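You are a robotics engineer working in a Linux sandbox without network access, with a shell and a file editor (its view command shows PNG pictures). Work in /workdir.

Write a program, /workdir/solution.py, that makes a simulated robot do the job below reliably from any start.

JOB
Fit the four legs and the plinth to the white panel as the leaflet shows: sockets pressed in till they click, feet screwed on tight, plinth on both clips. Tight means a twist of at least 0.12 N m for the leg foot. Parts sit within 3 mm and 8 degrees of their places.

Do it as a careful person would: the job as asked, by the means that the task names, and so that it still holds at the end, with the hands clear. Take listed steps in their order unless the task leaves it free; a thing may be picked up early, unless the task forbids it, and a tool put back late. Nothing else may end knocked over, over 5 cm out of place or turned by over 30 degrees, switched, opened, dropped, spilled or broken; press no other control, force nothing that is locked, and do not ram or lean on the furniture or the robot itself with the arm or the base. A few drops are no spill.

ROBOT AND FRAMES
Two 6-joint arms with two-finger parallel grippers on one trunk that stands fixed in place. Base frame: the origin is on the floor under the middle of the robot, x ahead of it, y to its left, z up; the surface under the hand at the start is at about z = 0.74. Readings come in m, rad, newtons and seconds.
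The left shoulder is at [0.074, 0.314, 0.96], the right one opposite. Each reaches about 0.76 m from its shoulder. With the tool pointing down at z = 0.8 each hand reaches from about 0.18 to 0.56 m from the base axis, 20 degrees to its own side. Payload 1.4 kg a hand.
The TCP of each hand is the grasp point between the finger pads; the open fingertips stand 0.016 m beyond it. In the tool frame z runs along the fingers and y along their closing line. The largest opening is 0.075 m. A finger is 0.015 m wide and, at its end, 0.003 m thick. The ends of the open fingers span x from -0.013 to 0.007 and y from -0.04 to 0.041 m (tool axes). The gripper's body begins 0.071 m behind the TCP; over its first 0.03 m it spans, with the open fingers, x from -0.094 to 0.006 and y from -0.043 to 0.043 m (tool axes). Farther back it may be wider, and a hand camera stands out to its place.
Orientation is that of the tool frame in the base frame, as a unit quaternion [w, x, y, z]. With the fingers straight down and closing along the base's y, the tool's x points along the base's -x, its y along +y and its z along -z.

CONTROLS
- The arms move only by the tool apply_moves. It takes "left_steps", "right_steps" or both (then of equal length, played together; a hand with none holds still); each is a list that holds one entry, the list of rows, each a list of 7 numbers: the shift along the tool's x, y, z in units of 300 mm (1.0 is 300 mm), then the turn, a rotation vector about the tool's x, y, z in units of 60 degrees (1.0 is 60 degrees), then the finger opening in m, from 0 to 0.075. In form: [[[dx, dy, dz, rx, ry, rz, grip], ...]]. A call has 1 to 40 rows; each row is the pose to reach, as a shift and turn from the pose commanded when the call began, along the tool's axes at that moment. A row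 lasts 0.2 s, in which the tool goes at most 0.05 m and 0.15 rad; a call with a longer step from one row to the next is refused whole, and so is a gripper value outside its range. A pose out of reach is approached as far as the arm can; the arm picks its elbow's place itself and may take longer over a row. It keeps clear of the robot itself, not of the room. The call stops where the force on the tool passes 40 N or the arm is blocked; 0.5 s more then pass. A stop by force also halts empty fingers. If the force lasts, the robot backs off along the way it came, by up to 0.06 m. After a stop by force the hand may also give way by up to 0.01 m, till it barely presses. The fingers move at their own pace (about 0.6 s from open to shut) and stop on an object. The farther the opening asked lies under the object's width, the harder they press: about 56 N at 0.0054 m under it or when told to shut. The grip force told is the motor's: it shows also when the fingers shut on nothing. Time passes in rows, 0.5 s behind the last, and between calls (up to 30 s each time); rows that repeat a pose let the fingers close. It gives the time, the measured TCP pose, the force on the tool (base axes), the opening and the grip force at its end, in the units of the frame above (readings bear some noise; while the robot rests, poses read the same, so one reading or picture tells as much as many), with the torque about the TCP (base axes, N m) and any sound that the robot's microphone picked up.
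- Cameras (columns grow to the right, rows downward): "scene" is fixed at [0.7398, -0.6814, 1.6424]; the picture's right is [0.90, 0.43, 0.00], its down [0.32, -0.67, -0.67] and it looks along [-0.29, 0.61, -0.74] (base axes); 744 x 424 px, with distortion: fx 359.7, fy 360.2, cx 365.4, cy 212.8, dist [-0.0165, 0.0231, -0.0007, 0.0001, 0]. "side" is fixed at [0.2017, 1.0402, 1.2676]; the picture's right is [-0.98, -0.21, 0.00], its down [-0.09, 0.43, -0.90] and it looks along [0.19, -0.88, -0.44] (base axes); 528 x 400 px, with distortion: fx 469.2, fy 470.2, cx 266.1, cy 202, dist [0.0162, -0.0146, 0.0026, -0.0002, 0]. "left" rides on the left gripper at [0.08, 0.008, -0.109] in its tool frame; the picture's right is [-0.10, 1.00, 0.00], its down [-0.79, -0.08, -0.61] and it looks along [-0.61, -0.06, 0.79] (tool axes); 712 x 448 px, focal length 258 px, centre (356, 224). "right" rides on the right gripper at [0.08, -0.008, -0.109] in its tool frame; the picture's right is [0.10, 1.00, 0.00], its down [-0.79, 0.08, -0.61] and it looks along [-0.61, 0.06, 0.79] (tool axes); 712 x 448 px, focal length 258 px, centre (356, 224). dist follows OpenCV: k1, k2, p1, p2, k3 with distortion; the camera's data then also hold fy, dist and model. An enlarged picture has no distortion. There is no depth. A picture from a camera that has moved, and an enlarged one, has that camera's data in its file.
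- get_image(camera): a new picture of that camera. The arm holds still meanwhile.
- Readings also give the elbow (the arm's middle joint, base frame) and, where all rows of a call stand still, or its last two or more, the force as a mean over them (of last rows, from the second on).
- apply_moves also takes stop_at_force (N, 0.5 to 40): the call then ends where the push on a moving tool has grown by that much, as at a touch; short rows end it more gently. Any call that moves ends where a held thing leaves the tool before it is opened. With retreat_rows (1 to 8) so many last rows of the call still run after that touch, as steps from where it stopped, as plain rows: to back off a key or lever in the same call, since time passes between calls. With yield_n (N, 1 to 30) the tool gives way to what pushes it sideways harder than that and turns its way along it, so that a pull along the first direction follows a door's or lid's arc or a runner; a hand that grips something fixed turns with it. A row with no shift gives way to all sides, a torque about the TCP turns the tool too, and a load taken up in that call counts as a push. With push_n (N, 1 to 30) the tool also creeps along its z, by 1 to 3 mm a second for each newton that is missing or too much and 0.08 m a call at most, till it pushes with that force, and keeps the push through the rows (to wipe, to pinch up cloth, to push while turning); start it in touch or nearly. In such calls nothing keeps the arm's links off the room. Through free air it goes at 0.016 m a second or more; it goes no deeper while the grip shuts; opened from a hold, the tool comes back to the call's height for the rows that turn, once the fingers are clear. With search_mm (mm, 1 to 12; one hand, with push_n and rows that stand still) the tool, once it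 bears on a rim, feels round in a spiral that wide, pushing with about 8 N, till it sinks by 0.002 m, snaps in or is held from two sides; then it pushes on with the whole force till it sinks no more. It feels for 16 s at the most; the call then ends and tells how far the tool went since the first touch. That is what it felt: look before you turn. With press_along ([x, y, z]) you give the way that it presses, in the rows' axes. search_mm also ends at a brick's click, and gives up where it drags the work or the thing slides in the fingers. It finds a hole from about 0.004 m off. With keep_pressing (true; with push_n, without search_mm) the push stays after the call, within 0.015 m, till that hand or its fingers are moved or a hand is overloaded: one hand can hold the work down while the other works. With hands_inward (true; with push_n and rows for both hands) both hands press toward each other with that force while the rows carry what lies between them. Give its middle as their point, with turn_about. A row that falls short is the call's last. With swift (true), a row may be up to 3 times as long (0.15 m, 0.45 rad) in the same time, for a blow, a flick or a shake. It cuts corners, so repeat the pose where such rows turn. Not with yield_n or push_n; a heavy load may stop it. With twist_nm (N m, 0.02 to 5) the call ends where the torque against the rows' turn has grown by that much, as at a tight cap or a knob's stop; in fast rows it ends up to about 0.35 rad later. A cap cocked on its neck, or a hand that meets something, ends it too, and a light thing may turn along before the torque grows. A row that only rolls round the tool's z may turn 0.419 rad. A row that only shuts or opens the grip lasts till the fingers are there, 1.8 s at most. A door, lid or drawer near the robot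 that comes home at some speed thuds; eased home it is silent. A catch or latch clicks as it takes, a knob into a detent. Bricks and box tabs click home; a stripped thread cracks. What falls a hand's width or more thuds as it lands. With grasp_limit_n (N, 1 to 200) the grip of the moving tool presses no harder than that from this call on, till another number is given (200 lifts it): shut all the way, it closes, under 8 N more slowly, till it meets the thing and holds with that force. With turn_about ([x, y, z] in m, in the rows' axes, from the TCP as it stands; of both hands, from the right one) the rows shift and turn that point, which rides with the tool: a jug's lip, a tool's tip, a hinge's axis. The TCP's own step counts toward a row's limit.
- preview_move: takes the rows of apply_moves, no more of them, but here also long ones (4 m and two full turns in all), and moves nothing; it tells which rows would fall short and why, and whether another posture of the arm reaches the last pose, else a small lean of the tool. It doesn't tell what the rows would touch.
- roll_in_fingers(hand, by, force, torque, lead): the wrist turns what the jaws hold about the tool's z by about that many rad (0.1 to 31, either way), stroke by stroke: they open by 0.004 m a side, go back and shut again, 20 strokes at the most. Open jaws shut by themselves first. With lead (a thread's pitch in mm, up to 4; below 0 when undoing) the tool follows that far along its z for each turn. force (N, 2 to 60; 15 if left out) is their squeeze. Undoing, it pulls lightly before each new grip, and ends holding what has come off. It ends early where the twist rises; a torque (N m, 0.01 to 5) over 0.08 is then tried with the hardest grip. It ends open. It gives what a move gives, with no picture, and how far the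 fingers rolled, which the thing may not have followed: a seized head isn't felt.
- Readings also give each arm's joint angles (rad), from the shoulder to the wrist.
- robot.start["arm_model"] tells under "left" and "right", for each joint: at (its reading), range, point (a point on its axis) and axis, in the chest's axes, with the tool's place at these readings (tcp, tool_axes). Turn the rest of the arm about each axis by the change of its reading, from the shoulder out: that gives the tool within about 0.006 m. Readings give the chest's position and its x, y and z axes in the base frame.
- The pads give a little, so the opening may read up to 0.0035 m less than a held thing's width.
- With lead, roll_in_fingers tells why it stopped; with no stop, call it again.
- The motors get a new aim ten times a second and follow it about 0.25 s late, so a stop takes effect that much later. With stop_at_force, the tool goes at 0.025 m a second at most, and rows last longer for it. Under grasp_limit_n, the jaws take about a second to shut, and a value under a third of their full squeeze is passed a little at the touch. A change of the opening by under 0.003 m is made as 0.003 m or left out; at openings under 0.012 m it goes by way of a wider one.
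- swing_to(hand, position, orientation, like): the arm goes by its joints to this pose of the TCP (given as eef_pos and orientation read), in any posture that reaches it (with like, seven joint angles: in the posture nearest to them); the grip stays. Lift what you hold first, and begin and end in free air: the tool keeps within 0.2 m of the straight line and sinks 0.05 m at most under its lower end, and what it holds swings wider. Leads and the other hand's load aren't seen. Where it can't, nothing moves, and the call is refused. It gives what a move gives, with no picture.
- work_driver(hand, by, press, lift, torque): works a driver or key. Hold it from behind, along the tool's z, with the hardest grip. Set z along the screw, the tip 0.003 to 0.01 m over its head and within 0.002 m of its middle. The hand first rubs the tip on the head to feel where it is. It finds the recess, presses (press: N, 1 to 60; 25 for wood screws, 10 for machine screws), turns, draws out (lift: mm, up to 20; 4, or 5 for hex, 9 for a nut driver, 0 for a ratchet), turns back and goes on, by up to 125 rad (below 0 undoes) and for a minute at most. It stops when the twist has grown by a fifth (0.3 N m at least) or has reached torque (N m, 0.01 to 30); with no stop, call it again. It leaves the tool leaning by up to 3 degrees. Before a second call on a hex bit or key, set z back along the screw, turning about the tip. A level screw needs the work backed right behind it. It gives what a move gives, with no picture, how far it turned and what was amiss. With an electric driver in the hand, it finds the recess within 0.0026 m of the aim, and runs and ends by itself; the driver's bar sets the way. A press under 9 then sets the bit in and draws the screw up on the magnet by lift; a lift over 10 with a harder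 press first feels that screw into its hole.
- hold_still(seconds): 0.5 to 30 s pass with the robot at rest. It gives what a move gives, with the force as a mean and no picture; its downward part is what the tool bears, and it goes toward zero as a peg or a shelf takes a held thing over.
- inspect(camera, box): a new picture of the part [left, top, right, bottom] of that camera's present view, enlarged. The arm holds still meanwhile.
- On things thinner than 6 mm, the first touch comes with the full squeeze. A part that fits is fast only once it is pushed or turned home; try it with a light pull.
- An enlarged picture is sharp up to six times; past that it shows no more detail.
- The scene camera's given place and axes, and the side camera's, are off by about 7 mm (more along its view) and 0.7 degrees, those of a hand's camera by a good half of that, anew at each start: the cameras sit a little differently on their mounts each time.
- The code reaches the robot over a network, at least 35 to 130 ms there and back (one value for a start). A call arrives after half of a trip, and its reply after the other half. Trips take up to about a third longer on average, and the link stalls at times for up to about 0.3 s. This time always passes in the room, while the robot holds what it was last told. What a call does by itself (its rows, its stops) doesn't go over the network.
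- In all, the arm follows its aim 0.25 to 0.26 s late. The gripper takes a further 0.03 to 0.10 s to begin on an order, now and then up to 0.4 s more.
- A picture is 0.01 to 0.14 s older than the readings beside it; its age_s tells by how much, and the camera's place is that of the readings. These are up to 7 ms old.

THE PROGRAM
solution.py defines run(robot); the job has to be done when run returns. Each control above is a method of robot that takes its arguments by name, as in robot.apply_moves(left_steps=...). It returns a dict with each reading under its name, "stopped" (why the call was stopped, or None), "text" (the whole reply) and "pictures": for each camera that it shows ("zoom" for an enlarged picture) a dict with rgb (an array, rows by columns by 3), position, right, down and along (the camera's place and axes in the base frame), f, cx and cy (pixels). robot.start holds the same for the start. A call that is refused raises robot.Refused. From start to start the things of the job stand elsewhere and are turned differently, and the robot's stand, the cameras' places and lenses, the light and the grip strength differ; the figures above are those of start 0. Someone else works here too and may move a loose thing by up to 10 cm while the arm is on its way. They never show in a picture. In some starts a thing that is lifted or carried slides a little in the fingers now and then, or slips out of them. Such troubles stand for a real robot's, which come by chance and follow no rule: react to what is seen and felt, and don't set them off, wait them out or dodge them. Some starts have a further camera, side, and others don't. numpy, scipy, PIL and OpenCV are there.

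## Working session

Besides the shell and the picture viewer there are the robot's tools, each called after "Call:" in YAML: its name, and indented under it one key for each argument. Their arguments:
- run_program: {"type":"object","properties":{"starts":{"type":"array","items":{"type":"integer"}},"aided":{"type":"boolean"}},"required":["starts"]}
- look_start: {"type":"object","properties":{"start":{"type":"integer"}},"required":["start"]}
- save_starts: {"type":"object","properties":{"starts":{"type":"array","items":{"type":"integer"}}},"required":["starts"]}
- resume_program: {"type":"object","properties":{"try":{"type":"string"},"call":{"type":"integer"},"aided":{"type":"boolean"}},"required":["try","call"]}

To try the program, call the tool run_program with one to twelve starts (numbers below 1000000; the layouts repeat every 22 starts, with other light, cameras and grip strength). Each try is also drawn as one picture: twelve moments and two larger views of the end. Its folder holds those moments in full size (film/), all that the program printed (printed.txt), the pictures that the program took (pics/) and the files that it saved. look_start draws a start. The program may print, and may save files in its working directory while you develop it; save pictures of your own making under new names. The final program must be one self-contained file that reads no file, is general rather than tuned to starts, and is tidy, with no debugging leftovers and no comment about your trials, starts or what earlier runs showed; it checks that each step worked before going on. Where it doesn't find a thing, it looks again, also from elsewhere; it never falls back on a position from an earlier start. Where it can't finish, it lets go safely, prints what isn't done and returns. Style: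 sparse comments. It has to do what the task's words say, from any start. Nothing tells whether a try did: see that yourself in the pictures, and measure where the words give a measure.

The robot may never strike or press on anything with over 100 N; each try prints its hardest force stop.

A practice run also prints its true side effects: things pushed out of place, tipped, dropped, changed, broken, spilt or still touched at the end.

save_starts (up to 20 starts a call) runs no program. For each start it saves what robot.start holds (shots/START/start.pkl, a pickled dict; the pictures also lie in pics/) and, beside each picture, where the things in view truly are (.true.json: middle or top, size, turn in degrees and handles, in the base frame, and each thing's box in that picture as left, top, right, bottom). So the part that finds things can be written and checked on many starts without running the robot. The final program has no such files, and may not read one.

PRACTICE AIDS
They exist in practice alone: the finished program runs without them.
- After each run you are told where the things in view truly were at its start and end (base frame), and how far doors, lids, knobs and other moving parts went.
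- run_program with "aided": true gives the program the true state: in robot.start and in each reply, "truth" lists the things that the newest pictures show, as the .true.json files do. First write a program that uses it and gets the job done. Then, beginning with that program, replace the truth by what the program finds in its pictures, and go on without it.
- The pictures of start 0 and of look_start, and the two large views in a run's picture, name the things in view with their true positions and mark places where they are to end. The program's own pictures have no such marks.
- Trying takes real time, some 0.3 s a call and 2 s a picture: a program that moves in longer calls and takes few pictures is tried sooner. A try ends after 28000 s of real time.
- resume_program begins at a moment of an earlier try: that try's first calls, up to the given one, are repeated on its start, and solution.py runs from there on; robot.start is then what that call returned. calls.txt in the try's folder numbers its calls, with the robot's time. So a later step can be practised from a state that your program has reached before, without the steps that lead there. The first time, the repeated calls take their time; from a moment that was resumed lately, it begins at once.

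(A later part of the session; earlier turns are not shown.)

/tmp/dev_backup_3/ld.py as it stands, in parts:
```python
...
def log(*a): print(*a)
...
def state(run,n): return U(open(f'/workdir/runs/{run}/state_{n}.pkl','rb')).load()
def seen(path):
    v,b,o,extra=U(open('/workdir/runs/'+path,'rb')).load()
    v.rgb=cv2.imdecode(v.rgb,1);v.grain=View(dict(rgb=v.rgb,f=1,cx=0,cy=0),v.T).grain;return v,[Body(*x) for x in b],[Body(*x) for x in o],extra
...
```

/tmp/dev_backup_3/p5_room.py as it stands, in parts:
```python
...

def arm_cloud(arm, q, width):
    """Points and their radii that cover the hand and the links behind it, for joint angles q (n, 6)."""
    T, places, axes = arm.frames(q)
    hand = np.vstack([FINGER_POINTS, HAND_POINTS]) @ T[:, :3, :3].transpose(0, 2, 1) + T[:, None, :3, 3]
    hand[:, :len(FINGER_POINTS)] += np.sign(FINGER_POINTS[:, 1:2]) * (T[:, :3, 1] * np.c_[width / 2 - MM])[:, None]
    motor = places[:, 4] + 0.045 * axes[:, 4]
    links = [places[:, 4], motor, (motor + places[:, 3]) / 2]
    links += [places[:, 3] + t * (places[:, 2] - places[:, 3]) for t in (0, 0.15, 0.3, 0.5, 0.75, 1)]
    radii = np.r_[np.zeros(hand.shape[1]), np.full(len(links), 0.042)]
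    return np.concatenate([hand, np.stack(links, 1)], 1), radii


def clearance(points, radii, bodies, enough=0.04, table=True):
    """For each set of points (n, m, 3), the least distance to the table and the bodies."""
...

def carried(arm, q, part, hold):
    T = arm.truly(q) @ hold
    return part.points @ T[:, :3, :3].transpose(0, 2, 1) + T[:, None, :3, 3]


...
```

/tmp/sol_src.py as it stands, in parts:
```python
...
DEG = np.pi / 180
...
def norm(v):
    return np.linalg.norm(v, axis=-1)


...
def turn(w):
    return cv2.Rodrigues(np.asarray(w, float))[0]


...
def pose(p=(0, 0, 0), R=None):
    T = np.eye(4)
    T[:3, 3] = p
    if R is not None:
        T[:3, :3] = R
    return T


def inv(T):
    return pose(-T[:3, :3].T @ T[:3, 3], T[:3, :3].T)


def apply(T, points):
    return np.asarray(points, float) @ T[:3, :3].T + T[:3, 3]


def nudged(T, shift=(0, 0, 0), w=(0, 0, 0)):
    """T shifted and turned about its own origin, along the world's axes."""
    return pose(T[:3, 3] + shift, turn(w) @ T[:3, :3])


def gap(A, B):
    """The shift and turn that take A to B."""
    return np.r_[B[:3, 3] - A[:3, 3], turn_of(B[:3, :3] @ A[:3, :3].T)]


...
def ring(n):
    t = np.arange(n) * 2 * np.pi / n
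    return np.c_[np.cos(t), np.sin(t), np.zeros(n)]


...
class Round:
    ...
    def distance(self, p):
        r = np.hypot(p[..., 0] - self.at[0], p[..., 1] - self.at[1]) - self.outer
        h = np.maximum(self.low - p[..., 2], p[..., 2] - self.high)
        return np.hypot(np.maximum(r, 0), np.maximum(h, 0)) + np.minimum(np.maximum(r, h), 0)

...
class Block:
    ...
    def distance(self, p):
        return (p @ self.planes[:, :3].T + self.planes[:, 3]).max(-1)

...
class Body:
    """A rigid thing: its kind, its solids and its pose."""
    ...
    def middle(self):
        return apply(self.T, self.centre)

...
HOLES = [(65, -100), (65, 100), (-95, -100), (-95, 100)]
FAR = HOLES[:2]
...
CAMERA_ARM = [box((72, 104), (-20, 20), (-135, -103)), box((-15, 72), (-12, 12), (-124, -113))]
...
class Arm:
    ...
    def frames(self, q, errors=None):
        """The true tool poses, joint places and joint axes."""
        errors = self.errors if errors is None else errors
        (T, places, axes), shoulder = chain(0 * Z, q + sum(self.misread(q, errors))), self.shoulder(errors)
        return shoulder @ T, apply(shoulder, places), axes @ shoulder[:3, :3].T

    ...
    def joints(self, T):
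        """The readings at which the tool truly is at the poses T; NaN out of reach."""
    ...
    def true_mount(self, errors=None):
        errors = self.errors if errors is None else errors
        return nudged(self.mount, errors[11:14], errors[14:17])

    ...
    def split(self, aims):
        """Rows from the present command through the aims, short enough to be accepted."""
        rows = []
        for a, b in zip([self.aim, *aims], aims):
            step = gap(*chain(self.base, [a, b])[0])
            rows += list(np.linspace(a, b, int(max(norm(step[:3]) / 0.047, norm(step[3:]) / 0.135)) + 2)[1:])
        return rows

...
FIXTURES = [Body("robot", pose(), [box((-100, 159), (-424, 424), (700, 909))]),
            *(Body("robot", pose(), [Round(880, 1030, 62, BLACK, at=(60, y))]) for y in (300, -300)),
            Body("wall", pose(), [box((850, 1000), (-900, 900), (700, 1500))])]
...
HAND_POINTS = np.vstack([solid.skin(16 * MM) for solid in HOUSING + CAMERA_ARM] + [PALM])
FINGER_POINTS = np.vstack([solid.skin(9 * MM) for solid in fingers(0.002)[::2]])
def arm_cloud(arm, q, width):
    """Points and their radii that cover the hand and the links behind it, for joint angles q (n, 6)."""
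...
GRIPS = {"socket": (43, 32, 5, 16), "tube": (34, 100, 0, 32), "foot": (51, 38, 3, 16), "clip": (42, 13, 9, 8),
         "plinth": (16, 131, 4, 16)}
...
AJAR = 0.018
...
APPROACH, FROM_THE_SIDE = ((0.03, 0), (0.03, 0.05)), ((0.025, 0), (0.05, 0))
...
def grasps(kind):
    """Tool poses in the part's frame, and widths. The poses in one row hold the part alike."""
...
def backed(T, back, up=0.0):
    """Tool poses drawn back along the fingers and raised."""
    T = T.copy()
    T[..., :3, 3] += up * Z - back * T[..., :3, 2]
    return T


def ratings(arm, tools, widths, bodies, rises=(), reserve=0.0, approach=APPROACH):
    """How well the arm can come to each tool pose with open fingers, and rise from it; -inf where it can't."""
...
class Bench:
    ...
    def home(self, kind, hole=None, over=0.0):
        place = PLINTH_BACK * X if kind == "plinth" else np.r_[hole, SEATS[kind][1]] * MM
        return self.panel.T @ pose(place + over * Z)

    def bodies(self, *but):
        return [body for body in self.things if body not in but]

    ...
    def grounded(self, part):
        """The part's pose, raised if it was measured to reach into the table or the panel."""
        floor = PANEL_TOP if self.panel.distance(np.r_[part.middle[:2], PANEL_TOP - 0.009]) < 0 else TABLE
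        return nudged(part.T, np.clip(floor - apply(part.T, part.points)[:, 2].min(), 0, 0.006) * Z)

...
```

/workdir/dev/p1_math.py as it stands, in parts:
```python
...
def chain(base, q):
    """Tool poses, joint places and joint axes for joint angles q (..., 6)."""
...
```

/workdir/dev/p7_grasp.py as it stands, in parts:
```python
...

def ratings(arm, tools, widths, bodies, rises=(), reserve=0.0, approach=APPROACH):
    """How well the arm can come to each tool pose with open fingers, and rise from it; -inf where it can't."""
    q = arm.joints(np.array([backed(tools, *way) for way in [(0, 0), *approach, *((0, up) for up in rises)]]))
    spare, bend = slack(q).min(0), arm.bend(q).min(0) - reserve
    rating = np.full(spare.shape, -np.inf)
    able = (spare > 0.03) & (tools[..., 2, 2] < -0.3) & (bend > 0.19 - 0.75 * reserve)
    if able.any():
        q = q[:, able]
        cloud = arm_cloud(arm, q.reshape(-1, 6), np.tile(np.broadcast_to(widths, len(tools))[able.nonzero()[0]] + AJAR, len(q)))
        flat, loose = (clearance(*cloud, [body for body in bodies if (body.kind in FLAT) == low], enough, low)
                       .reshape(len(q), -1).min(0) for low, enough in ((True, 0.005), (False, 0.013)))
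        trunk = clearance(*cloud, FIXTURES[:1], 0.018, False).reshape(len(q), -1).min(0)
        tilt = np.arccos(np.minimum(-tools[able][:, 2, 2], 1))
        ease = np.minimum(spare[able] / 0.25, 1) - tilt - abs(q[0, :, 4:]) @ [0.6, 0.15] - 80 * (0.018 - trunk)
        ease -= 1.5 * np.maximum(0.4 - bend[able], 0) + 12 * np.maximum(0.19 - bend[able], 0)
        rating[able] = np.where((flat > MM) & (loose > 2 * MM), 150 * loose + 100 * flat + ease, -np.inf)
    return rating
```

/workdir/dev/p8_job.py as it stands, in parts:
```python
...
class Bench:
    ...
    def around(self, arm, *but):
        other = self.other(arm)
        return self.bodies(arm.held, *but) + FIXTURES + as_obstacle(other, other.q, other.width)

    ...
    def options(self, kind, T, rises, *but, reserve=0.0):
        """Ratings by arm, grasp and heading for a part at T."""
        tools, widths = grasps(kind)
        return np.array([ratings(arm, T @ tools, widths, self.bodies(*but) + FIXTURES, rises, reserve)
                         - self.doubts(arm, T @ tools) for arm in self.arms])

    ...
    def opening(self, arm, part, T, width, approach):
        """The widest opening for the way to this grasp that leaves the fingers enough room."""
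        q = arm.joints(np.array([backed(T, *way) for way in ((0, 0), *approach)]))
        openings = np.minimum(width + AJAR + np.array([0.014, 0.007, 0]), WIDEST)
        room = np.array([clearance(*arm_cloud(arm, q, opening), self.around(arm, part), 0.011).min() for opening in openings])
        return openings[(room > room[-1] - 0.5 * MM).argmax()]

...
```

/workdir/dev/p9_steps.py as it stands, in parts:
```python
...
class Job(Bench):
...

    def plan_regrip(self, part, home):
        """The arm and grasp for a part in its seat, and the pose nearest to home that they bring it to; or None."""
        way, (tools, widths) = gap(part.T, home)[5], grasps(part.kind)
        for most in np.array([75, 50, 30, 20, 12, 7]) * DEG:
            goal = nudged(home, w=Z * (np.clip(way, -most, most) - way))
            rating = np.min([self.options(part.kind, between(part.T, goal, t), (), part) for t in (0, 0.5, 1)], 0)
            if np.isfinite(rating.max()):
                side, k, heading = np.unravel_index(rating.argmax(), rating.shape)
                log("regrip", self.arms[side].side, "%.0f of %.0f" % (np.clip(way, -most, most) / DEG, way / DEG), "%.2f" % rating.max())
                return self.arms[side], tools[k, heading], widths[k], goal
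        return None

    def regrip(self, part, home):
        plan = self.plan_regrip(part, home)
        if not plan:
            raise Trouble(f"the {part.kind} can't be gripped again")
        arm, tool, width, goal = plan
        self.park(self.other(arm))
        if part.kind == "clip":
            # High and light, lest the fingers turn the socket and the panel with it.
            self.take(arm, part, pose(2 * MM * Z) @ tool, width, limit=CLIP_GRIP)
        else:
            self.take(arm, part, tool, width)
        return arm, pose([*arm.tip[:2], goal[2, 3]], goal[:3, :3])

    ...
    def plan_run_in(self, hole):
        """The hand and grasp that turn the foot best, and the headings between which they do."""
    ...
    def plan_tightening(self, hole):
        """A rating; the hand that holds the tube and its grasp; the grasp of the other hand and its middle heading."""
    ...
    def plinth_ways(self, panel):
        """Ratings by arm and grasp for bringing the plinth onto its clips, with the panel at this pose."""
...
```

```bash
cd /workdir/dev; cat > t25.py <<'EOF'
exec(open('ld.py').read())
import re
cam=Body('cam',pose(),CAMERA_ARM[:1]);br=Body('br',pose(),CAMERA_ARM[1:])
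for s in range(48,56):
    run='068_start%d'%s;L=open('/workdir/runs/%s/log.txt'%run).read()
    n=int([l for l in L.split('##### fit_clip')[0].split('\n') if l.startswith('== checkpoint')][-1].split()[2])
    B=state(run,n)[0]
    part=L.split('##### fit_foot')[0]
    for m in re.finditer(r'regrip (\w+) (-?\d+) of (-?\d+) (\S+)\n(.*?)\[v(\d+)\](.*?)(anchor|regrip)',part,re.S):
        side,by,v=m.group(1),int(m.group(2)),m.group(6)
        if abs(by)<15: continue
        f=glob.glob('/workdir/runs/%s/v%s_*.pkl'%(run,v))[0]
        view,b,o,_=seen(f[len('/workdir/runs/'):]);arm=B.arms[side=='right']
        T=view.T@inv(arm.true_mount());T[:3,3]+=0.03*T[:3,2]-0.05*Z
        clip=b[0];c=clip.T[:3,3]
        hole=min(FAR,key=lambda h:norm(B.home('clip',h)[:3,3]-c));near=(-95,hole[1])
        tube=B.legs[near]['tube'];pts=apply(tube.T,np.vstack([ring(24)*0.0169+Z*z for z in np.arange(0.126,0.05,-0.004)]+[ring(12)*.008+Z*.126]))
        res=[]
        for t in np.linspace(0,1,36):
            Tt=pose(c)@pose(R=turn(Z*by*t*DEG))@pose(-c)@T
            loc=apply(inv(Tt),pts);d=np.minimum(cam.distance(loc),br.distance(loc));res.append((d.min(),t,loc[d.argmin()]))
        r=min(res,key=lambda r:r[0])
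        print(s,side,by,m.group(4),'tilt %.0f'%(np.arccos(-T[2,2])/DEG),'POP' if 'pop' in m.group(7) else '   ','min %.1f at t %.2f'%(r[0]*1e3,r[1]),(r[2]*1e3).round(0),'start %.1f'%(res[0][0]*1e3))
EOF
python3 t25.py
```

```text
48 right 71 1.50 tilt 50     min 21.5 at t 0.00 [  91.   42. -115.] start 21.5
48 left -70 1.15 tilt 50     min 42.3 at t 0.00 [  76.  -62. -104.] start 42.3
48 left 75 1.32 tilt 42     min 12.0 at t 1.00 [  63.  -32. -147.] start 121.9
48 left 63 1.23 tilt 50     min 46.8 at t 1.00 [  27.  -67. -148.] start 125.6
49 left 50 0.99 tilt 42     min 2.3 at t 1.00 [  76.  -22. -137.] start 102.8
49 left 70 1.43 tilt 61     min 21.8 at t 1.00 [  58.  -42. -124.] start 125.0
49 left -75 0.85 tilt 61     min 18.3 at t 0.00 [  55.  -38. -131.] start 18.3
49 left -67 1.35 tilt 49     min 32.7 at t 0.00 [  83.  -53. -111.] start 32.7
50 right -70 1.36 tilt 49     min 27.0 at t 1.00 [  47.   47. -143.] start 131.5
50 right 69 1.56 tilt 51     min 25.6 at t 0.00 [  47.   46. -148.] start 25.6
50 left -70 1.24 tilt 42     min 3.8 at t 0.00 [ 105.  -24. -103.] start 3.8
50 left 75 1.30 tilt 50     min 22.9 at t 1.00 [  88.  -43. -115.] start 128.7
50 left 66 1.26 tilt 50     min 46.0 at t 1.00 [  79.  -66. -106.] start 127.1
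51 right 70 1.16 tilt 42 POP min -14.9 at t 0.37 [  87.    3. -120.] start 14.6
51 right -68 1.12 tilt 50     min 60.5 at t 1.00 [  23.   81. -150.] start 126.4
51 left 70 1.02 tilt 61     min 18.6 at t 1.00 [  55.  -39. -136.] start 128.5
51 left -75 1.25 tilt 60     min 7.0 at t 0.00 [  66.  -27. -137.] start 7.0
51 right -48 0.92 tilt 50     min 91.9 at t 1.00 [ 59. 112. -80.] start 128.3
52 right 70 1.49 tilt 42     min 7.7 at t 0.00 [ 103.   28. -105.] start 7.7
52 right -70 1.22 tilt 41     min 7.8 at t 1.00 [ 105.   28. -104.] start 126.3
52 left 70 1.25 tilt 50     min 26.5 at t 1.00 [  46.  -47. -150.] start 129.4
52 left -75 1.09 tilt 51     min 28.6 at t 0.00 [  44.  -49. -145.] start 28.6
52 left -64 1.14 tilt 50     min 34.9 at t 0.00 [  39.  -55. -147.] start 34.9
54 right 70 1.17 tilt 50     min 24.5 at t 0.00 [  84.   45. -112.] start 24.5
54 left 70 1.42 tilt 50     min 23.8 at t 1.00 [  83.  -44. -114.] start 126.8
54 left -75 1.42 tilt 42     min 6.1 at t 0.00 [  97.  -26. -104.] start 6.1
54 left -62 1.39 tilt 48     min 47.4 at t 0.00 [  77.  -67. -103.] start 47.4
55 right 70 1.22 tilt 42 POP min -15.1 at t 0.17 [  87.    3. -120.] start 7.8
55 right -69 1.12 tilt 41     min -0.2 at t 1.00 [ 103.   20. -105.] start 119.6
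55 left -70 1.06 tilt 50     min 5.6 at t 0.00 [  82.  -26. -113.] start 5.6
55 left 75 0.72 tilt 62     min 11.9 at t 1.00 [  62.  -32. -122.] start 122.7
55 left 63 1.11 tilt 50     min 9.2 at t 1.00 [  65.  -29. -134.] start 122.0
```

```bash
cd /workdir; grep -l "heard: .*pop" runs/*/log.txt | tr '\n' ' '; echo; grep -h -o "heard: .*" runs/06[0-8]*/log.txt | sort | uniq -c; for r in runs/06[2-68]_start*; do echo -n "$(basename $r):$(grep -c '!!!!!' $r/log.txt) "; done; echo; grep -h '!!!!!' runs/06[2-68]_start*/log.txt | cut -c1-110 | sed 's/[0-9.]\+/N/g' | sort | uniq -c | sort -rn
```

```text
runs/045_start11/log.txt runs/068_start51/log.txt runs/068_start53/log.txt runs/068_start55/log.txt 
      3 heard: pop
    140 heard: snap
      5 heard: snap | stopped in row 3 (left hand): the arm was blocked; the commanded pose is now the measured one
     13 heard: thud
      1 heard: thud | stopped in row 5 (left hand): the held thing left the tool; the commanded pose is now the measured one
      1 heard: thud, thud
062_start22:8 062_start24:1 062_start27:0 062_start28:5 062_start29:0 062_start30:0 063_start22:0 064_start22:0 065_start32:0 065_start33:9 065_start34:1 065_start35:0 065_start38:0 065_start41:1 066_start26:2 066_start33:1 066_start37:2 066_start40:0 066_start44:2 066_start45:1 066_start46:0 066_start47:0 068_start48:1 068_start49:0 068_start50:7 068_start51:8 068_start52:0 068_start53:10 068_start54:0 068_start55:10 
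     13 !!!!! the fingers missed the clip
     10 !!!!! the left arm was stopped: fell short
     10 !!!!! no socket is to be seen
      7 !!!!! no socket can be brought to its place
      6 !!!!! the clip can't be gripped again
      5 !!!!! the fingers missed the socket
      4 !!!!! a part slipped out of the fingers
      3 !!!!! the right arm was stopped: fell short
      3 !!!!! the clip is not to be seen
      2 !!!!! the fingers don't get round the socket
      1 !!!!! the socket is not where it was
      1 !!!!! the place for the foot is not to be seen
      1 !!!!! the fingers missed the foot
      1 !!!!! no tube can be brought to its place
      1 !!!!! no foot is to be seen
      1 !!!!! a clip has missed its rail
```

```bash
cd /workdir; dev/LL 068_start50 200 | head -75
```

```text
leaflet 0.89357305
stock [('tube', 0.9, [0.584, 0.367, 0.801], 0), ('tube', 0.92, [0.543, 0.278, 0.802], 1), ('tube', 0.94, [0.453, 0.396, 0.801], 0), ('tube', 0.78, [0.316, 0.448, 0.801], 0), ('foot', 0.85, [0.647, -0.
##### fit_socket (65, -100) t66 t128
plan socket value 3.58 right [0.3451 0.1815 0.767 ] lean 1 tilt 25 None
relook socket 0.77 152 [ -0.1  -0.6   0.1   0.3 -12.1   0.2]
grasp miss [ 1.6  0.   1.7  1.8 -4.1 -1.9] open 0.075
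  width 0.0418 0.043000000000000003
hold 7 66 [-1.5 -1.7 -1.1 -4.1  3.9  0.3]
hold 174 176 [ 0.  -0.  -0.6  2.6  3.1  4.2]
seat panel 0.84 178 [1.1 1.6 0.3 1.2 0.8 0.2]
seat panel 0.82 145 [-0.4  0.9 -0.2 -0.8  0.3 -0. ]
  press 4 [0. 0. 0.] [-0.7 -0.   3.4] [-4.2 -1.6  3.7]
  press 9 [0. 0. 0.] [-0.9 -0.1  0.8] [ 1.2  0.5 10.9]
  press 14 [0. 0. 0.] [-1.9 -0.2 -2.1] [ 1.6  0.1 16.4]
  #142 t190 apply_moves  heard: snap
  press 18 [0. 0. 0.] [-3.5 -0.5 -6.8] [ 1.5  0.4 20.2]
relook socket 0.71 157 [-0.5 -0.1 -1.3 -2.2 -0.2  0. ]
##### fit_socket (65, 100) t66 t196
plan socket value 3.92 left [0.4328 0.1824 0.7667] lean 1 tilt 10 None
relook socket 0.74 158 [  0.6  -0.5   0.4   0.1 -13.9   0. ]
grasp miss [ 0.5 -0.8  0.9 -0.5 -1.5  1. ] open 0.075
  width 0.0413 0.043000000000000003
hold 184 189 [  0.3   0.7   1.    9.4  -3.7 -17.6]
hold 159 159 [ 0.1 -0.1 -0.7  0.9  1.7 -0.1]
seat panel 0.99 175 [-1.1 -2.4 -0.3  0.9  1.4  0.8]
seat panel 0.99 101 [ 0.3 -0.3 -0.2  0.8  1.7 -0.3]
  press 4 [0. 0. 0.] [ 0.9 -1.   3.4] [-8.4  4.6  3.2]
  press 9 [0. 0. 0.] [ 0.9 -1.2  1.6] [ 2.7 -1.6  9.2]
  press 14 [0. 0. 0.] [ 0.5 -0.9 -1. ] [-4.4  3.  13.7]
  #177 t236 apply_moves  heard: snap
  press 18 [0. 0. 0.] [ 0.5 -1.  -5.2] [ 0.2  0.5 17.6]
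relook socket 0.67 143 [-0.9 -1.4 -0.1  0.1 -3.5 -0. ]
##### fit_socket (-95, -100) t242 t201
plan socket value 3.70 left [0.431  0.2701 0.7674] lean 1 tilt 20 None
relook socket 0.79 172 [ 0.1  0.7  0.2  3.6 -8.9 -0.1]
grasp miss [-1.5 -0.1 -0.5  1.3  0.9  4. ] open 0.075
  width 0.0418 0.043000000000000003
hold 100 106 [ 0.6  0.5  1.8  0.5 -1.8 32.7]
hold 147 147 [-0.3  0.1 -0.4  0.9  0.7 -1.1]
seat panel 0.99 152 [ 0.5  0.6 -0.2  1.7  1.4  0.6]
seat panel 1.00 106 [ 0.6  0.6 -0.3  1.7  1.9  2.3]
  press 4 [0. 0. 0.] [ 0.9 -1.4  4.7] [-2.7  5.6  4.7]
  press 9 [0. 0. 0.] [ 0.4 -0.8  2.2] [ 1.4 -3.1  9.8]
  press 14 [0. 0. 0.] [-1.7 -0.8 -0.2] [-0.5  3.7 14.8]
  press 18 [0. 0. 0.] [-2.1  0.1 -1.7] [ 0.1  0.3 20.9]
  #216 t287 apply_moves  heard: snap
  press 21 [0. 0. 0.] [-3.3  2.  -6.8] [ 1.3 -4.1 23.2]
relook socket 0.73 160 [-0.6  0.2 -0.3 -5.4 -9.1 -0. ]
##### fit_socket (-95, 100) t294 t201
plan socket value 3.78 left [0.2235 0.28   0.76  ] lean 3 tilt 10 None
relook socket 0.65 127 [ -1.    2.5   0.8  59.5 -11.7  -1.2]
  #226 t300 apply_moves  left hand out of reach, approached as far as the arm can: row 4 (row 4: the arm would meet the robot's body; short by 0.006 m and 0.0 rad)
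!!!!! the left arm was stopped: fell short
panel 0.91 823 [-0.5 -1.5  0.2 -2.8 -0.1 -4. ]
leaflet 0.8931956
stock [('tube', 0.96, [0.316, 0.448, 0.802], 0), ('tube', 0.89, [0.584, 0.367, 0.802], 0), ('tube', 0.89, [0.542, 0.278, 0.802], 0), ('tube', 0.87, [0.453, 0.395, 0.802], 0), ('foot', 0.81, [0.262, -0
##### fit_socket (-95, 100) t349 t386
plan socket value 3.65 left [0.2229 0.2798 0.7593] lean 1 tilt 10 None
relook socket 0.72 132 [ -0.5  -1.6   1.4   1.6 -18.1   0.5]
  #306 t413 apply_moves  left hand out of reach, approached as far as the arm can: row 3 (row 3: the arm would meet the robot's body; short by 0.006 m and 0.0 rad)
!!!!! the left arm was stopped: fell short
panel 0.90 802 [-0.3  0.5 -0.  -2.5  0.6 -0.2]
leaflet 0.8918207
stock [('tube', 0.89, [0.583, 0.366, 0.803], 0), ('tube', 0.91, [0.453, 0.395, 0.802], 0), ('tube', 0.89, [0.541, 0.277, 0.803], 0), ('tube', 0.76, [0.316, 0.447, 0.802], 0), ('foot', 0.75, [0.644, -0
panel 1.00 895 [-0.3 -0.7  0.2 -0.8 -0.2 -0.5]
leaflet 0.8975982
stock [('tube', 0.92, [0.584, 0.367, 0.801], 1), ('tube', 0.94, [0.545, 0.279, 0.8], 0), ('tube', 0.9, [0.452, 0.395, 0.803], 0), ('tube', 0.95, [0.316, 0.447, 0.801], 0), ('foot', 0.84, [0.648, -0.21
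##### fit_socket (-95, 100) t556 t593
plan socket value 3.38 left [0.2229 0.2798 0.7604] lean 1 tilt 0 None
relook socket 0.65 134 [  1.3   0.4   0.   12.5 -25.7  -0. ]
  #451 t630 apply_moves  left hand out of reach, approached as far as the arm can: row 3 (row 3: the arm would meet the robot's body; short by 0.004 m and 0.0 rad)
!!!!! the left arm was stopped: fell short
panel 0.91 808 [ 0.3  0.5  0.1 -1.1  0.   1.4]
leaflet 0.8906532
stock [('tube', 0.97, [0.316, 0.448, 0.801], 0), ('tube', 0.89, [0.584, 0.367, 0.802], 0), ('tube', 0.9, [0.542, 0.278, 0.802], 0), ('tube', 0.88, [0.453, 0.395, 0.802], 0), ('foot', 0.81, [0.262, -0.
```

```bash
cd /workdir/dev; cat > t26.py <<'EOF'
exec(open('ld.py').read())
import re
for f in sorted(glob.glob('/workdir/runs/0[4-6]*/log.txt')):
    L=open(f).read();run=f.split('/')[-2]
    for m in re.finditer(r'(left|right) hand out of reach[^\n]*meet the robot[^\n]*short by (\S+) m[^\n]*\n(.*?)== checkpoint (\d+) (\w+)',L,re.S):
        if m.group(5)!='fault' or m.group(3).count('\n')>4: print(run,'(no state)',m.group(1),m.group(2));continue
        try: B=state(run,int(m.group(4)))[0]
        except Exception as e: print(run,e);continue
        arm=B.arms[m.group(1)=='right']
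        if len(arm.errors)!=17: continue
        pts,r=arm_cloud(arm,arm.q[None],arm.width);d=FIXTURES[0].distance(pts[0])-r
        e=arm.errors.copy();fr=arm.frames
        arm.frames=lambda q,errors=None: chain(arm.base,q)
        p2,r=arm_cloud(arm,arm.q[None],arm.width);d2=FIXTURES[0].distance(p2[0])-r
        T=chain(arm.base,arm.q)[0]
        print(run,m.group(1),m.group(2),'true %.1f'%(d.min()*1e3),'nominal %.1f'%(d2.min()*1e3),d2.argmin(),(p2[0,d2.argmin()]*1e3).round(),'tool',(apply(inv(T),p2[0,d2.argmin()])*1e3).round(),'tcp',(T[:3,3]*1e3).round(),(arm.q/DEG).round())
print(len(FINGER_POINTS),len(HAND_POINTS))
EOF
python3 t26.py; cat p1_math.py | sed -n 70,187p
```

```text
055_start15 left 0.004 true 23.8 nominal 21.3 11 [180. 413. 823.] tool [-55.  57. -48.] tcp [261. 366. 827.] [ 54.  25.  45. -46. -36.  49.]
055_start4 right 0.007 true 15.7 nominal 1.2 147 [160. 135. 885.] tool [-94.  46. -68.] tcp [243. 186. 807.] [ 66.  46.  -8. -56.  24.  94.]
056_start36 right 0.007 true 9.3 nominal 7.8 147 [167. 181. 888.] tool [-94.  46. -68.] tcp [253. 230. 812.] [ 67.  54. -22. -54.  23.  89.]
062_start24 right 0.004 true 9.6 nominal -6.6 326 [152.  99. 890.] tool [ 104.   20. -135.] tcp [226. 239. 825.] [ 73.  55. -28. -57.  -2.  -3.]
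062_start28 left 0.011 true 8.0 nominal 8.2 81 [167. 267. 860.] tool [  7. -54. -48.] tcp [222. 276. 813.] [-21.  -6.  61. -57.   0. -52.]
062_start28 left 0.01 true 8.8 nominal 2.2 344 [161. 238. 910.] tool [  83.   20. -103.] tcp [216. 282. 796.] [ 12.   5.  59. -59.  -6.  44.]
062_start28 left 0.005 true 8.2 nominal 4.7 83 [164. 208. 870.] tool [-55. -54. -48.] tcp [221. 267. 831.] [-33.  -4.  58. -49.   8. -60.]
062_start28 left 0.01 true 8.4 nominal 4.7 9 [164. 281. 871.] tool [  7.  54. -48.] tcp [218. 277. 823.] [  6. -12.  63. -52.   1.  71.]
066_start26 right 0.008 true 24.5 nominal 9.4 147 [168. 130. 886.] tool [-94.  46. -68.] tcp [248. 182. 804.] [ 64.  45.  -5. -60.  29.  92.]
067_start4 right 0.012 true 28.4 nominal 11.9 147 [171. 128. 884.] tool [-94.  46. -68.] tcp [245. 185. 801.] [ 65.  50. -13. -50.  29.  99.]
067_start6 left 0.004 true 11.9 nominal 10.4 81 [169. 254. 842.] tool [  7. -54. -48.] tcp [221. 272. 794.] [-28.   7.  58. -59.   7. -44.]
068_start48 right 0.009 true 26.7 nominal 9.6 147 [169. 132. 884.] tool [-94.  46. -68.] tcp [244. 187. 801.] [ 65.  49. -12. -52.  28.  97.]
068_start50 left 0.006 true 11.3 nominal 10.1 81 [169. 251. 859.] tool [  7. -57. -48.] tcp [225. 268. 811.] [-28.   4.  56. -54.   7. -45.]
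068_start50 left 0.006 true 11.0 nominal 6.6 9 [166. 308. 866.] tool [  7.  57. -48.] tcp [219. 285. 819.] [ 15.  -1.  59. -52.  -7.  52.]
068_start50 left 0.004 true 9.6 nominal 7.1 83 [166. 222. 867.] tool [-55. -54. -48.] tcp [224. 273. 820.] [-24. -10.  63. -55.   0. -70.]
068_start50 left 0.004 true 10.7 nominal 6.2 9 [165. 272. 869.] tool [  7.  54. -48.] tcp [220. 277. 822.] [  6. -13.  65. -52.   1.  80.]
068_start50 left 0.015 true 9.2 nominal 4.7 83 [164. 194. 871.] tool [-55. -54. -48.] tcp [221. 258. 843.] [-41.   3.  52. -43.  14. -51.]
144 272


def apply(T, points):
    return np.asarray(points, float) @ T[:3, :3].T + T[:3, 3]


def nudged(T, shift=(0, 0, 0), w=(0, 0, 0)):
    """T shifted and turned about its own origin, along the world's axes."""
    return pose(T[:3, 3] + shift, turn(w) @ T[:3, :3])


def gap(A, B):
    """The shift and turn that take A to B."""
    return np.r_[B[:3, 3] - A[:3, 3], turn_of(B[:3, :3] @ A[:3, :3].T)]


def between(A, B, t):
    d = gap(A, B) * t
    return nudged(A, d[:3], d[3:])


def onto(a, b):
    """The shortest turn that takes direction a to b."""
    c = np.cross(a, b)
    return (unit(c) if norm(c) > 1e-9 else X) * np.arctan2(norm(c), a @ b)


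def lean(T):
    return np.arccos(np.clip(T[2, 2], -1, 1))


def wrap(angle):
    return (angle + np.pi) % (2 * np.pi) - np.pi


def ring(n):
    t = np.arange(n) * 2 * np.pi / n
    return np.c_[np.cos(t), np.sin(t), np.zeros(n)]


# ---------------------------------------------------------------- arm kinematics

DOWN = np.diag([-1.0, 1.0, -1.0])
LINKS = np.array([[0, 0, 0], [0.02, 0, 0], [0, 0, 0.264], [0.245, 0, 0.06], [0, 0, -0.074], [0, 0, 0]])
AXES = [2, 1, 1, 1, 0, 2]
TCP = np.array([0.044, 0, 0.1663])
LOW = np.array([-2.0, -1.1, -1.17, -2.9, -1.4, -1.95])
HIGH = np.array([2.0, 1.9, 1.36, -0.15, 1.4, 1.95])
STIFFNESS = np.array([80.0, 80, 80, 10, 10, 10])
# The elbow's angle when it is straight, and how the joints turn as it folds.
STRAIGHT, FOLDING = -np.arctan2(LINKS[3, 0], LINKS[3, 2]), np.array([0, -0.49, 1, -0.51, 0, 0])


def pointing(heading, tilt=0.0):
    """Tool axes with the fingers down, then tilted up toward the heading."""
    return turn(Z * heading) @ turn(-Y * tilt) @ DOWN


def chain(base, q):
    """Tool poses, joint places and joint axes for joint angles q (..., 6)."""
    q = np.asarray(q, float)
    R = np.broadcast_to(np.eye(3), q.shape[:-1] + (3, 3)).copy()
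    p = base
    places, axes = [], []
    for i, k in enumerate(AXES):
        p = p + R @ LINKS[i]
        places.append(p)
        axes.append(R[..., k].copy())
        c, s = np.cos(q[..., i, None]), np.sin(q[..., i, None])
        a, b = R[..., (k + 1) % 3].copy(), R[..., (k + 2) % 3].copy()
        R[..., (k + 1) % 3], R[..., (k + 2) % 3] = c * a + s * b, c * b - s * a
    T = np.zeros(q.shape[:-1] + (4, 4))
    T[..., :3, :3] = R @ DOWN
    T[..., :3, 3] = p + T[..., :3, :3] @ TCP
    T[..., 3, 3] = 1
    return T, np.stack(places, -2), np.stack(axes, -2)


def joints_for(base, T):
    """Joint angles for tool poses T (..., 4, 4); NaN out of reach."""
    R = T[..., :3, :3]
    w = T[..., :3, 3] - R @ TCP - base
    yaw = np.arctan2(w[..., 1], w[..., 0])
    c, s = np.cos(yaw)[..., None], np.sin(yaw)[..., None]
    M = R @ DOWN
    m0, m1 = c * M[..., 0, :] + s * M[..., 1, :], c * M[..., 1, :] - s * M[..., 0, :]
    pitch = np.arctan2(m0[..., 2], M[..., 2, 2])
    r = np.hypot(w[..., 0], w[..., 1]) - LINKS[1, 0] - LINKS[4, 2] * np.sin(pitch)
    h = w[..., 2] - LINKS[4, 2] * np.cos(pitch)
    upper, fore = norm(LINKS[2:4])
    cos = (r * r + h * h - upper ** 2 - fore ** 2) / (2 * upper * fore)
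    bend = np.arccos(np.where(abs(cos) <= 1, cos, np.nan))
    shoulder = np.arctan2(r, h) - np.arctan2(fore * np.sin(bend), upper + fore * cos)
    elbow = bend + STRAIGHT
    return np.stack([yaw, shoulder, elbow, pitch - shoulder - elbow,
                     np.arcsin(np.clip(-m1[..., 2], -1, 1)), np.arctan2(m1[..., 0], m1[..., 1])], -1)


def slack(q):
    """How far the joints stay from their ends; below zero where q can't be had."""
    return np.nan_to_num(np.minimum(q - LOW, HIGH - q), nan=-9.0).min(-1)


def jacobian(T, places, axes):
    """How T shifts and turns (rows) with each joint (columns)."""
    return np.concatenate([np.cross(axes, T[..., None, :3, 3] - places), axes], -1).swapaxes(-1, -2)


def own_weight(T, places, axes):
    """Rough torque of the arm's own weight on each joint."""
    middles = [(places[..., i, :] + places[..., i + 1, :]) / 2 for i in (1, 2, 3, 4)]
    middles.append(places[..., 5, :] + 0.07 * T[..., :3, 2])
    torque = np.zeros(places.shape[:-1])
    for i, (weight, middle) in enumerate(zip((14.4, 9.6, 4.6, 3.9, 5.9), middles), 2):
        arm = middle[..., None, :] - places[..., :i, :]
        torque[..., :i] += weight * (arm[..., 0] * axes[..., :i, 1] - arm[..., 1] * axes[..., :i, 0])
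    return torque
```

```bash
cd /workdir/dev; python3 - <<'EOF'
import re
p='p5_room.py';s=open(p).read()
s=s.replace('''def arm_cloud(arm, q, width):
    """Points and their radii that cover the hand and the links behind it, for joint angles q (n, 6)."""
    T, places, axes = arm.frames(q)
''','''def arm_cloud(arm, q, width, as_read=False):
    """Points and their radii that cover the hand and the links behind it, for joint angles q (n, 6)."""
    T, places, axes = chain(arm.base, q) if as_read else arm.frames(q)
''')
s=s.replace('''def carried(arm, q, part, hold):''','''def trunk_room(arm, q, width):
    """How far the hand is from the trunk by the readings, which is what the robot's own guard goes by."""
    return clearance(*arm_cloud(arm, q, width, True), FIXTURES[:1], 0.02, False)


def carried(arm, q, part, hold):''')
open(p,'w').write(s)
EOF
cat > t27.py <<'EOF'
exec(open('ld.py').read())
import re
def cases():
    for f in sorted(glob.glob('/workdir/runs/06*/log.txt')):
        L=open(f).read();run=f.split('/')[-2]
        m=re.search(r'(left|right) hand out of reach[^\n]*meet the robot[^\n]*short by (\S+) m[^\n]*\n(.*?)== checkpoint (\d+) (\w+)',L,re.S)
        if m: yield run,int(m.group(4)),m.group(1)
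for run,n,side in cases():
    B=state(run,n)[0];arm=B.arms[side=='right']
    part=min([b for b in B.things if b.kind in GRIPS and not b.fitted],key=lambda b:norm(b.middle-arm.T[:3,3]))
    print(run,side,part.kind,part.middle.round(3),'held',arm.held and arm.held.kind,'errors',(arm.errors[:9]*1e3).round())
    tools,widths=grasps(part.kind);T=B.grounded(part)@tools;B.failed=[]
    for a in B.arms:
        r=ratings(a,T,widths,B.bodies(part)+FIXTURES,(0.035,))
        idx=np.argwhere(np.isfinite(r))
        if not len(idx): continue
        q=a.joints(np.array([backed(T[tuple(idx.T)],*w) for w in [(0,0),*APPROACH,(0,0.035)]]))
        tr=trunk_room(a,q.reshape(-1,6),np.tile(widths[idx[:,0]]+AJAR,4)).reshape(4,-1).min(0)
        rr=r[tuple(idx.T)]
        for need in (-1,0.010,0.014,0.018):
            ok=tr>need
            if ok.any():
                i=np.flatnonzero(ok)[rr[ok].argmax()];print('  ',a.side,'need',need,'rating %.2f'%rr[i],'trunk %.1f'%(tr[i]*1e3),'tilt %.0f'%(np.arccos(-T[tuple(idx[i])][2,2])/DEG),(q[0,i]/DEG).round())
EOF
python3 t27.py; dev=1; /workdir/dev/LL 068_start50 200 | grep -A3 "##### fit_socket (-95, 100)" | tail -5
```

```text
062_start24 right socket [0.245 0.233 0.761] held None errors [-1.  4. -6. 82. 15.  1. 20.  0. -4.]
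   left need -1 rating 3.33 trunk 20.0 tilt 0 [-29.  12.  55. -67.   0. -44.]
   left need 0.01 rating 3.33 trunk 20.0 tilt 0 [-29.  12.  55. -67.   0. -44.]
   left need 0.014 rating 3.33 trunk 20.0 tilt 0 [-29.  12.  55. -67.   0. -44.]
   left need 0.018 rating 3.33 trunk 20.0 tilt 0 [-29.  12.  55. -67.   0. -44.]
   right need -1 rating 2.97 trunk 13.8 tilt 25 [ 72.  61. -32. -59.   3.   7.]
   right need 0.01 rating 2.97 trunk 13.8 tilt 25 [ 72.  61. -32. -59.   3.   7.]
   right need 0.014 rating 2.90 trunk 20.0 tilt 25 [ 72.  62. -34. -57.   7.  16.]
   right need 0.018 rating 2.90 trunk 20.0 tilt 25 [ 72.  62. -34. -57.   7.  16.]
062_start28 left socket [0.223 0.28  0.76 ] held None errors [  4.   7.  10.  35. -12.  48.  13.   3.  -1.]
   left need -1 rating 2.96 trunk 15.4 tilt 10 [-28.  12.  59. -66.   7. -45.]
   left need 0.01 rating 2.96 trunk 15.4 tilt 10 [-28.  12.  59. -66.   7. -45.]
   left need 0.014 rating 2.96 trunk 15.4 tilt 10 [-28.  12.  59. -66.   7. -45.]
   left need 0.018 rating 2.78 trunk 18.9 tilt 30 [-23.  35.  37. -45.   9. -18.]
   right need -1 rating 2.42 trunk -10.0 tilt 30 [ 75.  66. -41. -60.  10.   9.]
066_start26 right socket [0.256 0.175 0.761] held None errors [ 7. 10.  4. 73.  2. 15. 23.  1. -4.]
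   left need -1 rating 2.91 trunk 16.3 tilt 27 [-33.  40.  22. -39.   0.  23.]
   left need 0.01 rating 2.91 trunk 16.3 tilt 27 [-33.  40.  22. -39.   0.  23.]
   left need 0.014 rating 2.91 trunk 16.3 tilt 27 [-33.  40.  22. -39.   0.  23.]
   left need 0.018 rating 2.91 trunk 20.0 tilt 24 [-28.  37.  26. -43.  -5.  25.]
   right need -1 rating 2.50 trunk 15.6 tilt 27 [ 57.  65. -33. -40.  28. -70.]
   right need 0.01 rating 2.50 trunk 15.6 tilt 27 [ 57.  65. -33. -40.  28. -70.]
   right need 0.014 rating 2.50 trunk 15.6 tilt 27 [ 57.  65. -33. -40.  28. -70.]
   right need 0.018 rating 2.02 trunk 20.0 tilt 40 [ 54.  64. -22. -52.  40. -75.]
067_start4 right socket [0.256 0.175 0.761] held None errors [ 6.  8.  2. 74.  2. 14. 24.  1. -4.]
   left need -1 rating 2.91 trunk 19.2 tilt 25 [-30.  38.  25. -42.  -4.  24.]
   left need 0.01 rating 2.91 trunk 19.2 tilt 25 [-30.  38.  25. -42.  -4.  24.]
   left need 0.014 rating 2.91 trunk 19.2 tilt 25 [-30.  38.  25. -42.  -4.  24.]
   left need 0.018 rating 2.91 trunk 19.2 tilt 25 [-30.  38.  25. -42.  -4.  24.]
   right need -1 rating 2.46 trunk 13.6 tilt 29 [ 57.  63. -27. -46.  29. -72.]
   right need 0.01 rating 2.46 trunk 13.6 tilt 29 [ 57.  63. -27. -46.  29. -72.]
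   right need 0.014 rating 2.08 trunk 17.2 tilt 41 [ 62.  49.  -4. -65.  40.  92.]
   right need 0.018 rating 2.05 trunk 20.0 tilt 38 [ 55.  71. -38. -37.  39. -67.]
067_start6 left socket [0.222 0.281 0.76 ] held None errors [ -2.   6.   6.  39. -13.  50.  12.   5.  -2.]
   left need -1 rating 2.91 trunk 14.9 tilt 30 [-10.  36.  35. -42.   1.  -3.]
   left need 0.01 rating 2.91 trunk 14.9 tilt 30 [-10.  36.  35. -42.   1.  -3.]
   left need 0.014 rating 2.91 trunk 14.9 tilt 30 [-10.  36.  35. -42.   1.  -3.]
   left need 0.018 rating 2.74 trunk 20.0 tilt 30 [-27.  33.  40. -47.  12. -23.]
   right need -1 rating 2.32 trunk -7.9 tilt 30 [ 75.  66. -42. -60.  10.  10.]
   right need 0.01 rating 1.62 trunk 10.5 tilt 50 [ 67.  67. -36. -66.  46.  48.]
068_start48 right socket [0.257 0.176 0.762] held None errors [ 9.  9.  7. 70.  1. 20. 26.  0. -3.]
   left need -1 rating 2.91 trunk 18.5 tilt 26 [-30.  38.  24. -41.  -3.  24.]
   left need 0.01 rating 2.91 trunk 18.5 tilt 26 [-30.  38.  24. -41.  -3.  24.]
   left need 0.014 rating 2.91 trunk 18.5 tilt 26 [-30.  38.  24. -41.  -3.  24.]
   left need 0.018 rating 2.91 trunk 18.5 tilt 26 [-30.  38.  24. -41.  -3.  24.]
   right need -1 rating 2.44 trunk 13.4 tilt 29 [ 57.  62. -24. -48.  29. -74.]
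   right need 0.01 rating 2.44 trunk 13.4 tilt 29 [ 57.  62. -24. -48.  29. -74.]
   right need 0.014 rating 2.20 trunk 20.0 tilt 38 [ 55.  69. -35. -40.  39. -69.]
   right need 0.018 rating 2.20 trunk 20.0 tilt 38 [ 55.  69. -35. -40.  39. -69.]
068_start50 left socket [0.222 0.281 0.761] held None errors [  2.   5.  10.  38. -13.  53.  13.   4.  -1.]
   left need -1 rating 2.90 trunk 16.7 tilt 30 [ -5.  36.  35. -43.  -2.   1.]
   left need 0.01 rating 2.90 trunk 16.7 tilt 30 [ -5.  36.  35. -43.  -2.   1.]
   left need 0.014 rating 2.90 trunk 16.7 tilt 30 [ -5.  36.  35. -43.  -2.   1.]
   left need 0.018 rating 2.78 trunk 18.3 tilt 30 [-23.  35.  37. -45.   9. -18.]
   right need -1 rating 2.33 trunk -10.0 tilt 30 [ 75.  66. -41. -61.  10.  10.]
--
##### fit_socket (-95, 100) t1006 t1042
plan socket value 3.02 left [0.2231 0.2799 0.7598] lean 1 tilt 30 None
relook socket 0.70 113 [ -0.9   0.3   1.8   7.1 -15.   -0.2]
grasp miss [-1.2  0.3 -0.2  0.6  3.5 -2.6] open 0.075
```

```bash
cd /workdir/dev; cp p7_grasp.py /tmp/p7_old.py; python3 - <<'EOF'
p='p7_grasp.py';s=open(p).read()
old='''        cloud = arm_cloud(arm, q.reshape(-1, 6), np.tile(np.broadcast_to(widths, len(tools))[able.nonzero()[0]] + AJAR, len(q)))
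'''
new='''        hands = arm, q.reshape(-1, 6), np.tile(np.broadcast_to(widths, len(tools))[able.nonzero()[0]] + AJAR, len(q))
        cloud = arm_cloud(*hands)
'''
assert old in s;s=s.replace(old,new)
old="trunk = clearance(*cloud, FIXTURES[:1], 0.018, False).reshape(len(q), -1).min(0)"
assert old in s;s=s.replace(old,"trunk = trunk_room(*hands).reshape(len(q), -1).min(0)")
s=s.replace("- 80 * (0.018 - trunk)","- 100 * (0.02 - trunk)")
open(p,'w').write(s)
p='p8_job.py';s=open(p).read()
old='''        room = np.array([clearance(*arm_cloud(arm, q, opening), self.around(arm, part), 0.011).min() for opening in openings])
'''
new='''        room = np.array([min(clearance(*arm_cloud(arm, q, opening), self.around(arm, part), 0.011).min(),
                             trunk_room(arm, q, opening).min() - 0.009) for opening in openings])
'''
assert old in s;s=s.replace(old,new)
open(p,'w').write(s)
p='p9_steps.py';s=open(p).read()
i=s.index('    def plan_regrip');j=s.index('    def regrip')
s=s[:i]+'''    def plan_regrip(self, part, home):
        """The arm and grasp for a part in its seat, and the pose nearest to home that they bring it to; or None."""
        way, (tools, widths), plan = gap(part.T, home)[5], grasps(part.kind), None
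        rating, most = self.options(part.kind, part.T, (), part), np.clip(way, -75 * DEG, 75 * DEG)
        for by in np.linspace(0, most, int(abs(most) / (6 * DEG)) + 2)[1:]:
            goal = nudged(home, w=Z * (by - way))
            rating = np.minimum(rating, self.options(part.kind, goal, (), part))
            if not np.isfinite(rating.max()):
                break
            side, k, heading = np.unravel_index(rating.argmax(), rating.shape)
            plan = self.arms[side], tools[k, heading], widths[k], goal
            log("regrip", self.arms[side].side, "%.0f of %.0f" % (by / DEG, way / DEG), "%.2f" % rating.max())
        return plan

'''+s[j:]
open(p,'w').write(s)
EOF
cat > t28.py <<'EOF'
exec(open('ld.py').read())
import re,time
def log(*a): pass
new=ratings
src=open('/tmp/p7_old.py').read();exec(src[src.index('def ratings'):]);old=ratings
for s in ('068_start48','068_start49','068_start50','068_start52','068_start54','066_start40','066_start46','066_start47'):
    L=open('/workdir/runs/%s/log.txt'%s).read()
    n=int(re.findall(r'== checkpoint (\d+) fit_foot',L)[-1]);B=state(s,n)[0]
    for a in B.arms: a.q=np.array([a.sign*0.75,-0.45,0.25,-0.45,0,0])
    for name,f in (('old',old),('new',new)):
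        ratings=f;t=time.time()
        out=['%.2f'%B.plan_tightening(h)[0] for h in HOLES]
        out+=['|','%.2f'%B.plinth_ways(B.panel.T).max(),'|']
        for h in HOLES[2:]:
            r=B.plan_run_in(h);out.append('%s %d %d'%(r[0].side[0],r[2],r[3]))
        print(s,name,*out,'%.1fs'%(time.time()-t))
EOF
python3 t28.py; python3 t25.py >/dev/null 2>&1; echo
```

```text
068_start48 old 2.09 2.30 2.45 2.35 | 0.62 | r 110 -50 l 370 210 7.5s
068_start48 new 2.09 2.30 2.34 2.27 | 0.62 | r 110 -50 l 370 210 8.4s
068_start49 old 1.69 2.02 2.29 2.20 | -inf | r 70 -10 l 380 280 7.1s
068_start49 new 1.69 2.02 2.29 2.38 | -inf | r 70 -10 l 380 280 7.6s
068_start50 old 2.07 2.09 2.44 2.37 | 1.74 | r 120 -40 l 360 260 7.8s
068_start50 new 2.07 2.09 2.44 2.26 | 1.74 | r 120 -40 l 360 260 8.6s
068_start52 old 1.72 2.07 2.22 2.35 | -inf | r 70 -30 l 360 280 8.1s
068_start52 new 1.72 2.07 2.22 2.35 | -inf | r 70 -30 l 360 280 7.1s
068_start54 old 1.98 2.05 2.30 2.25 | -inf | r 80 -20 l 380 280 7.7s
068_start54 new 1.98 2.05 2.30 2.25 | -inf | r 80 -20 l 380 280 9.8s
066_start40 old 2.04 1.95 2.28 2.33 | -inf | r 70 -10 l 380 280 10.2s
066_start40 new 2.04 1.95 2.28 2.33 | -inf | r 70 -10 l 380 280 10.1s
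066_start46 old 2.12 2.13 2.42 2.44 | 1.10 | r 120 -40 l 370 270 7.1s
066_start46 new 2.12 2.13 2.42 2.33 | 1.10 | r 120 -40 l 370 270 10.0s
066_start47 old 1.98 2.05 2.27 2.14 | -inf | l 360 280 l 390 290 8.1s
066_start47 new 1.98 2.05 2.27 2.14 | -inf | l 360 280 l 390 290 8.3s
```

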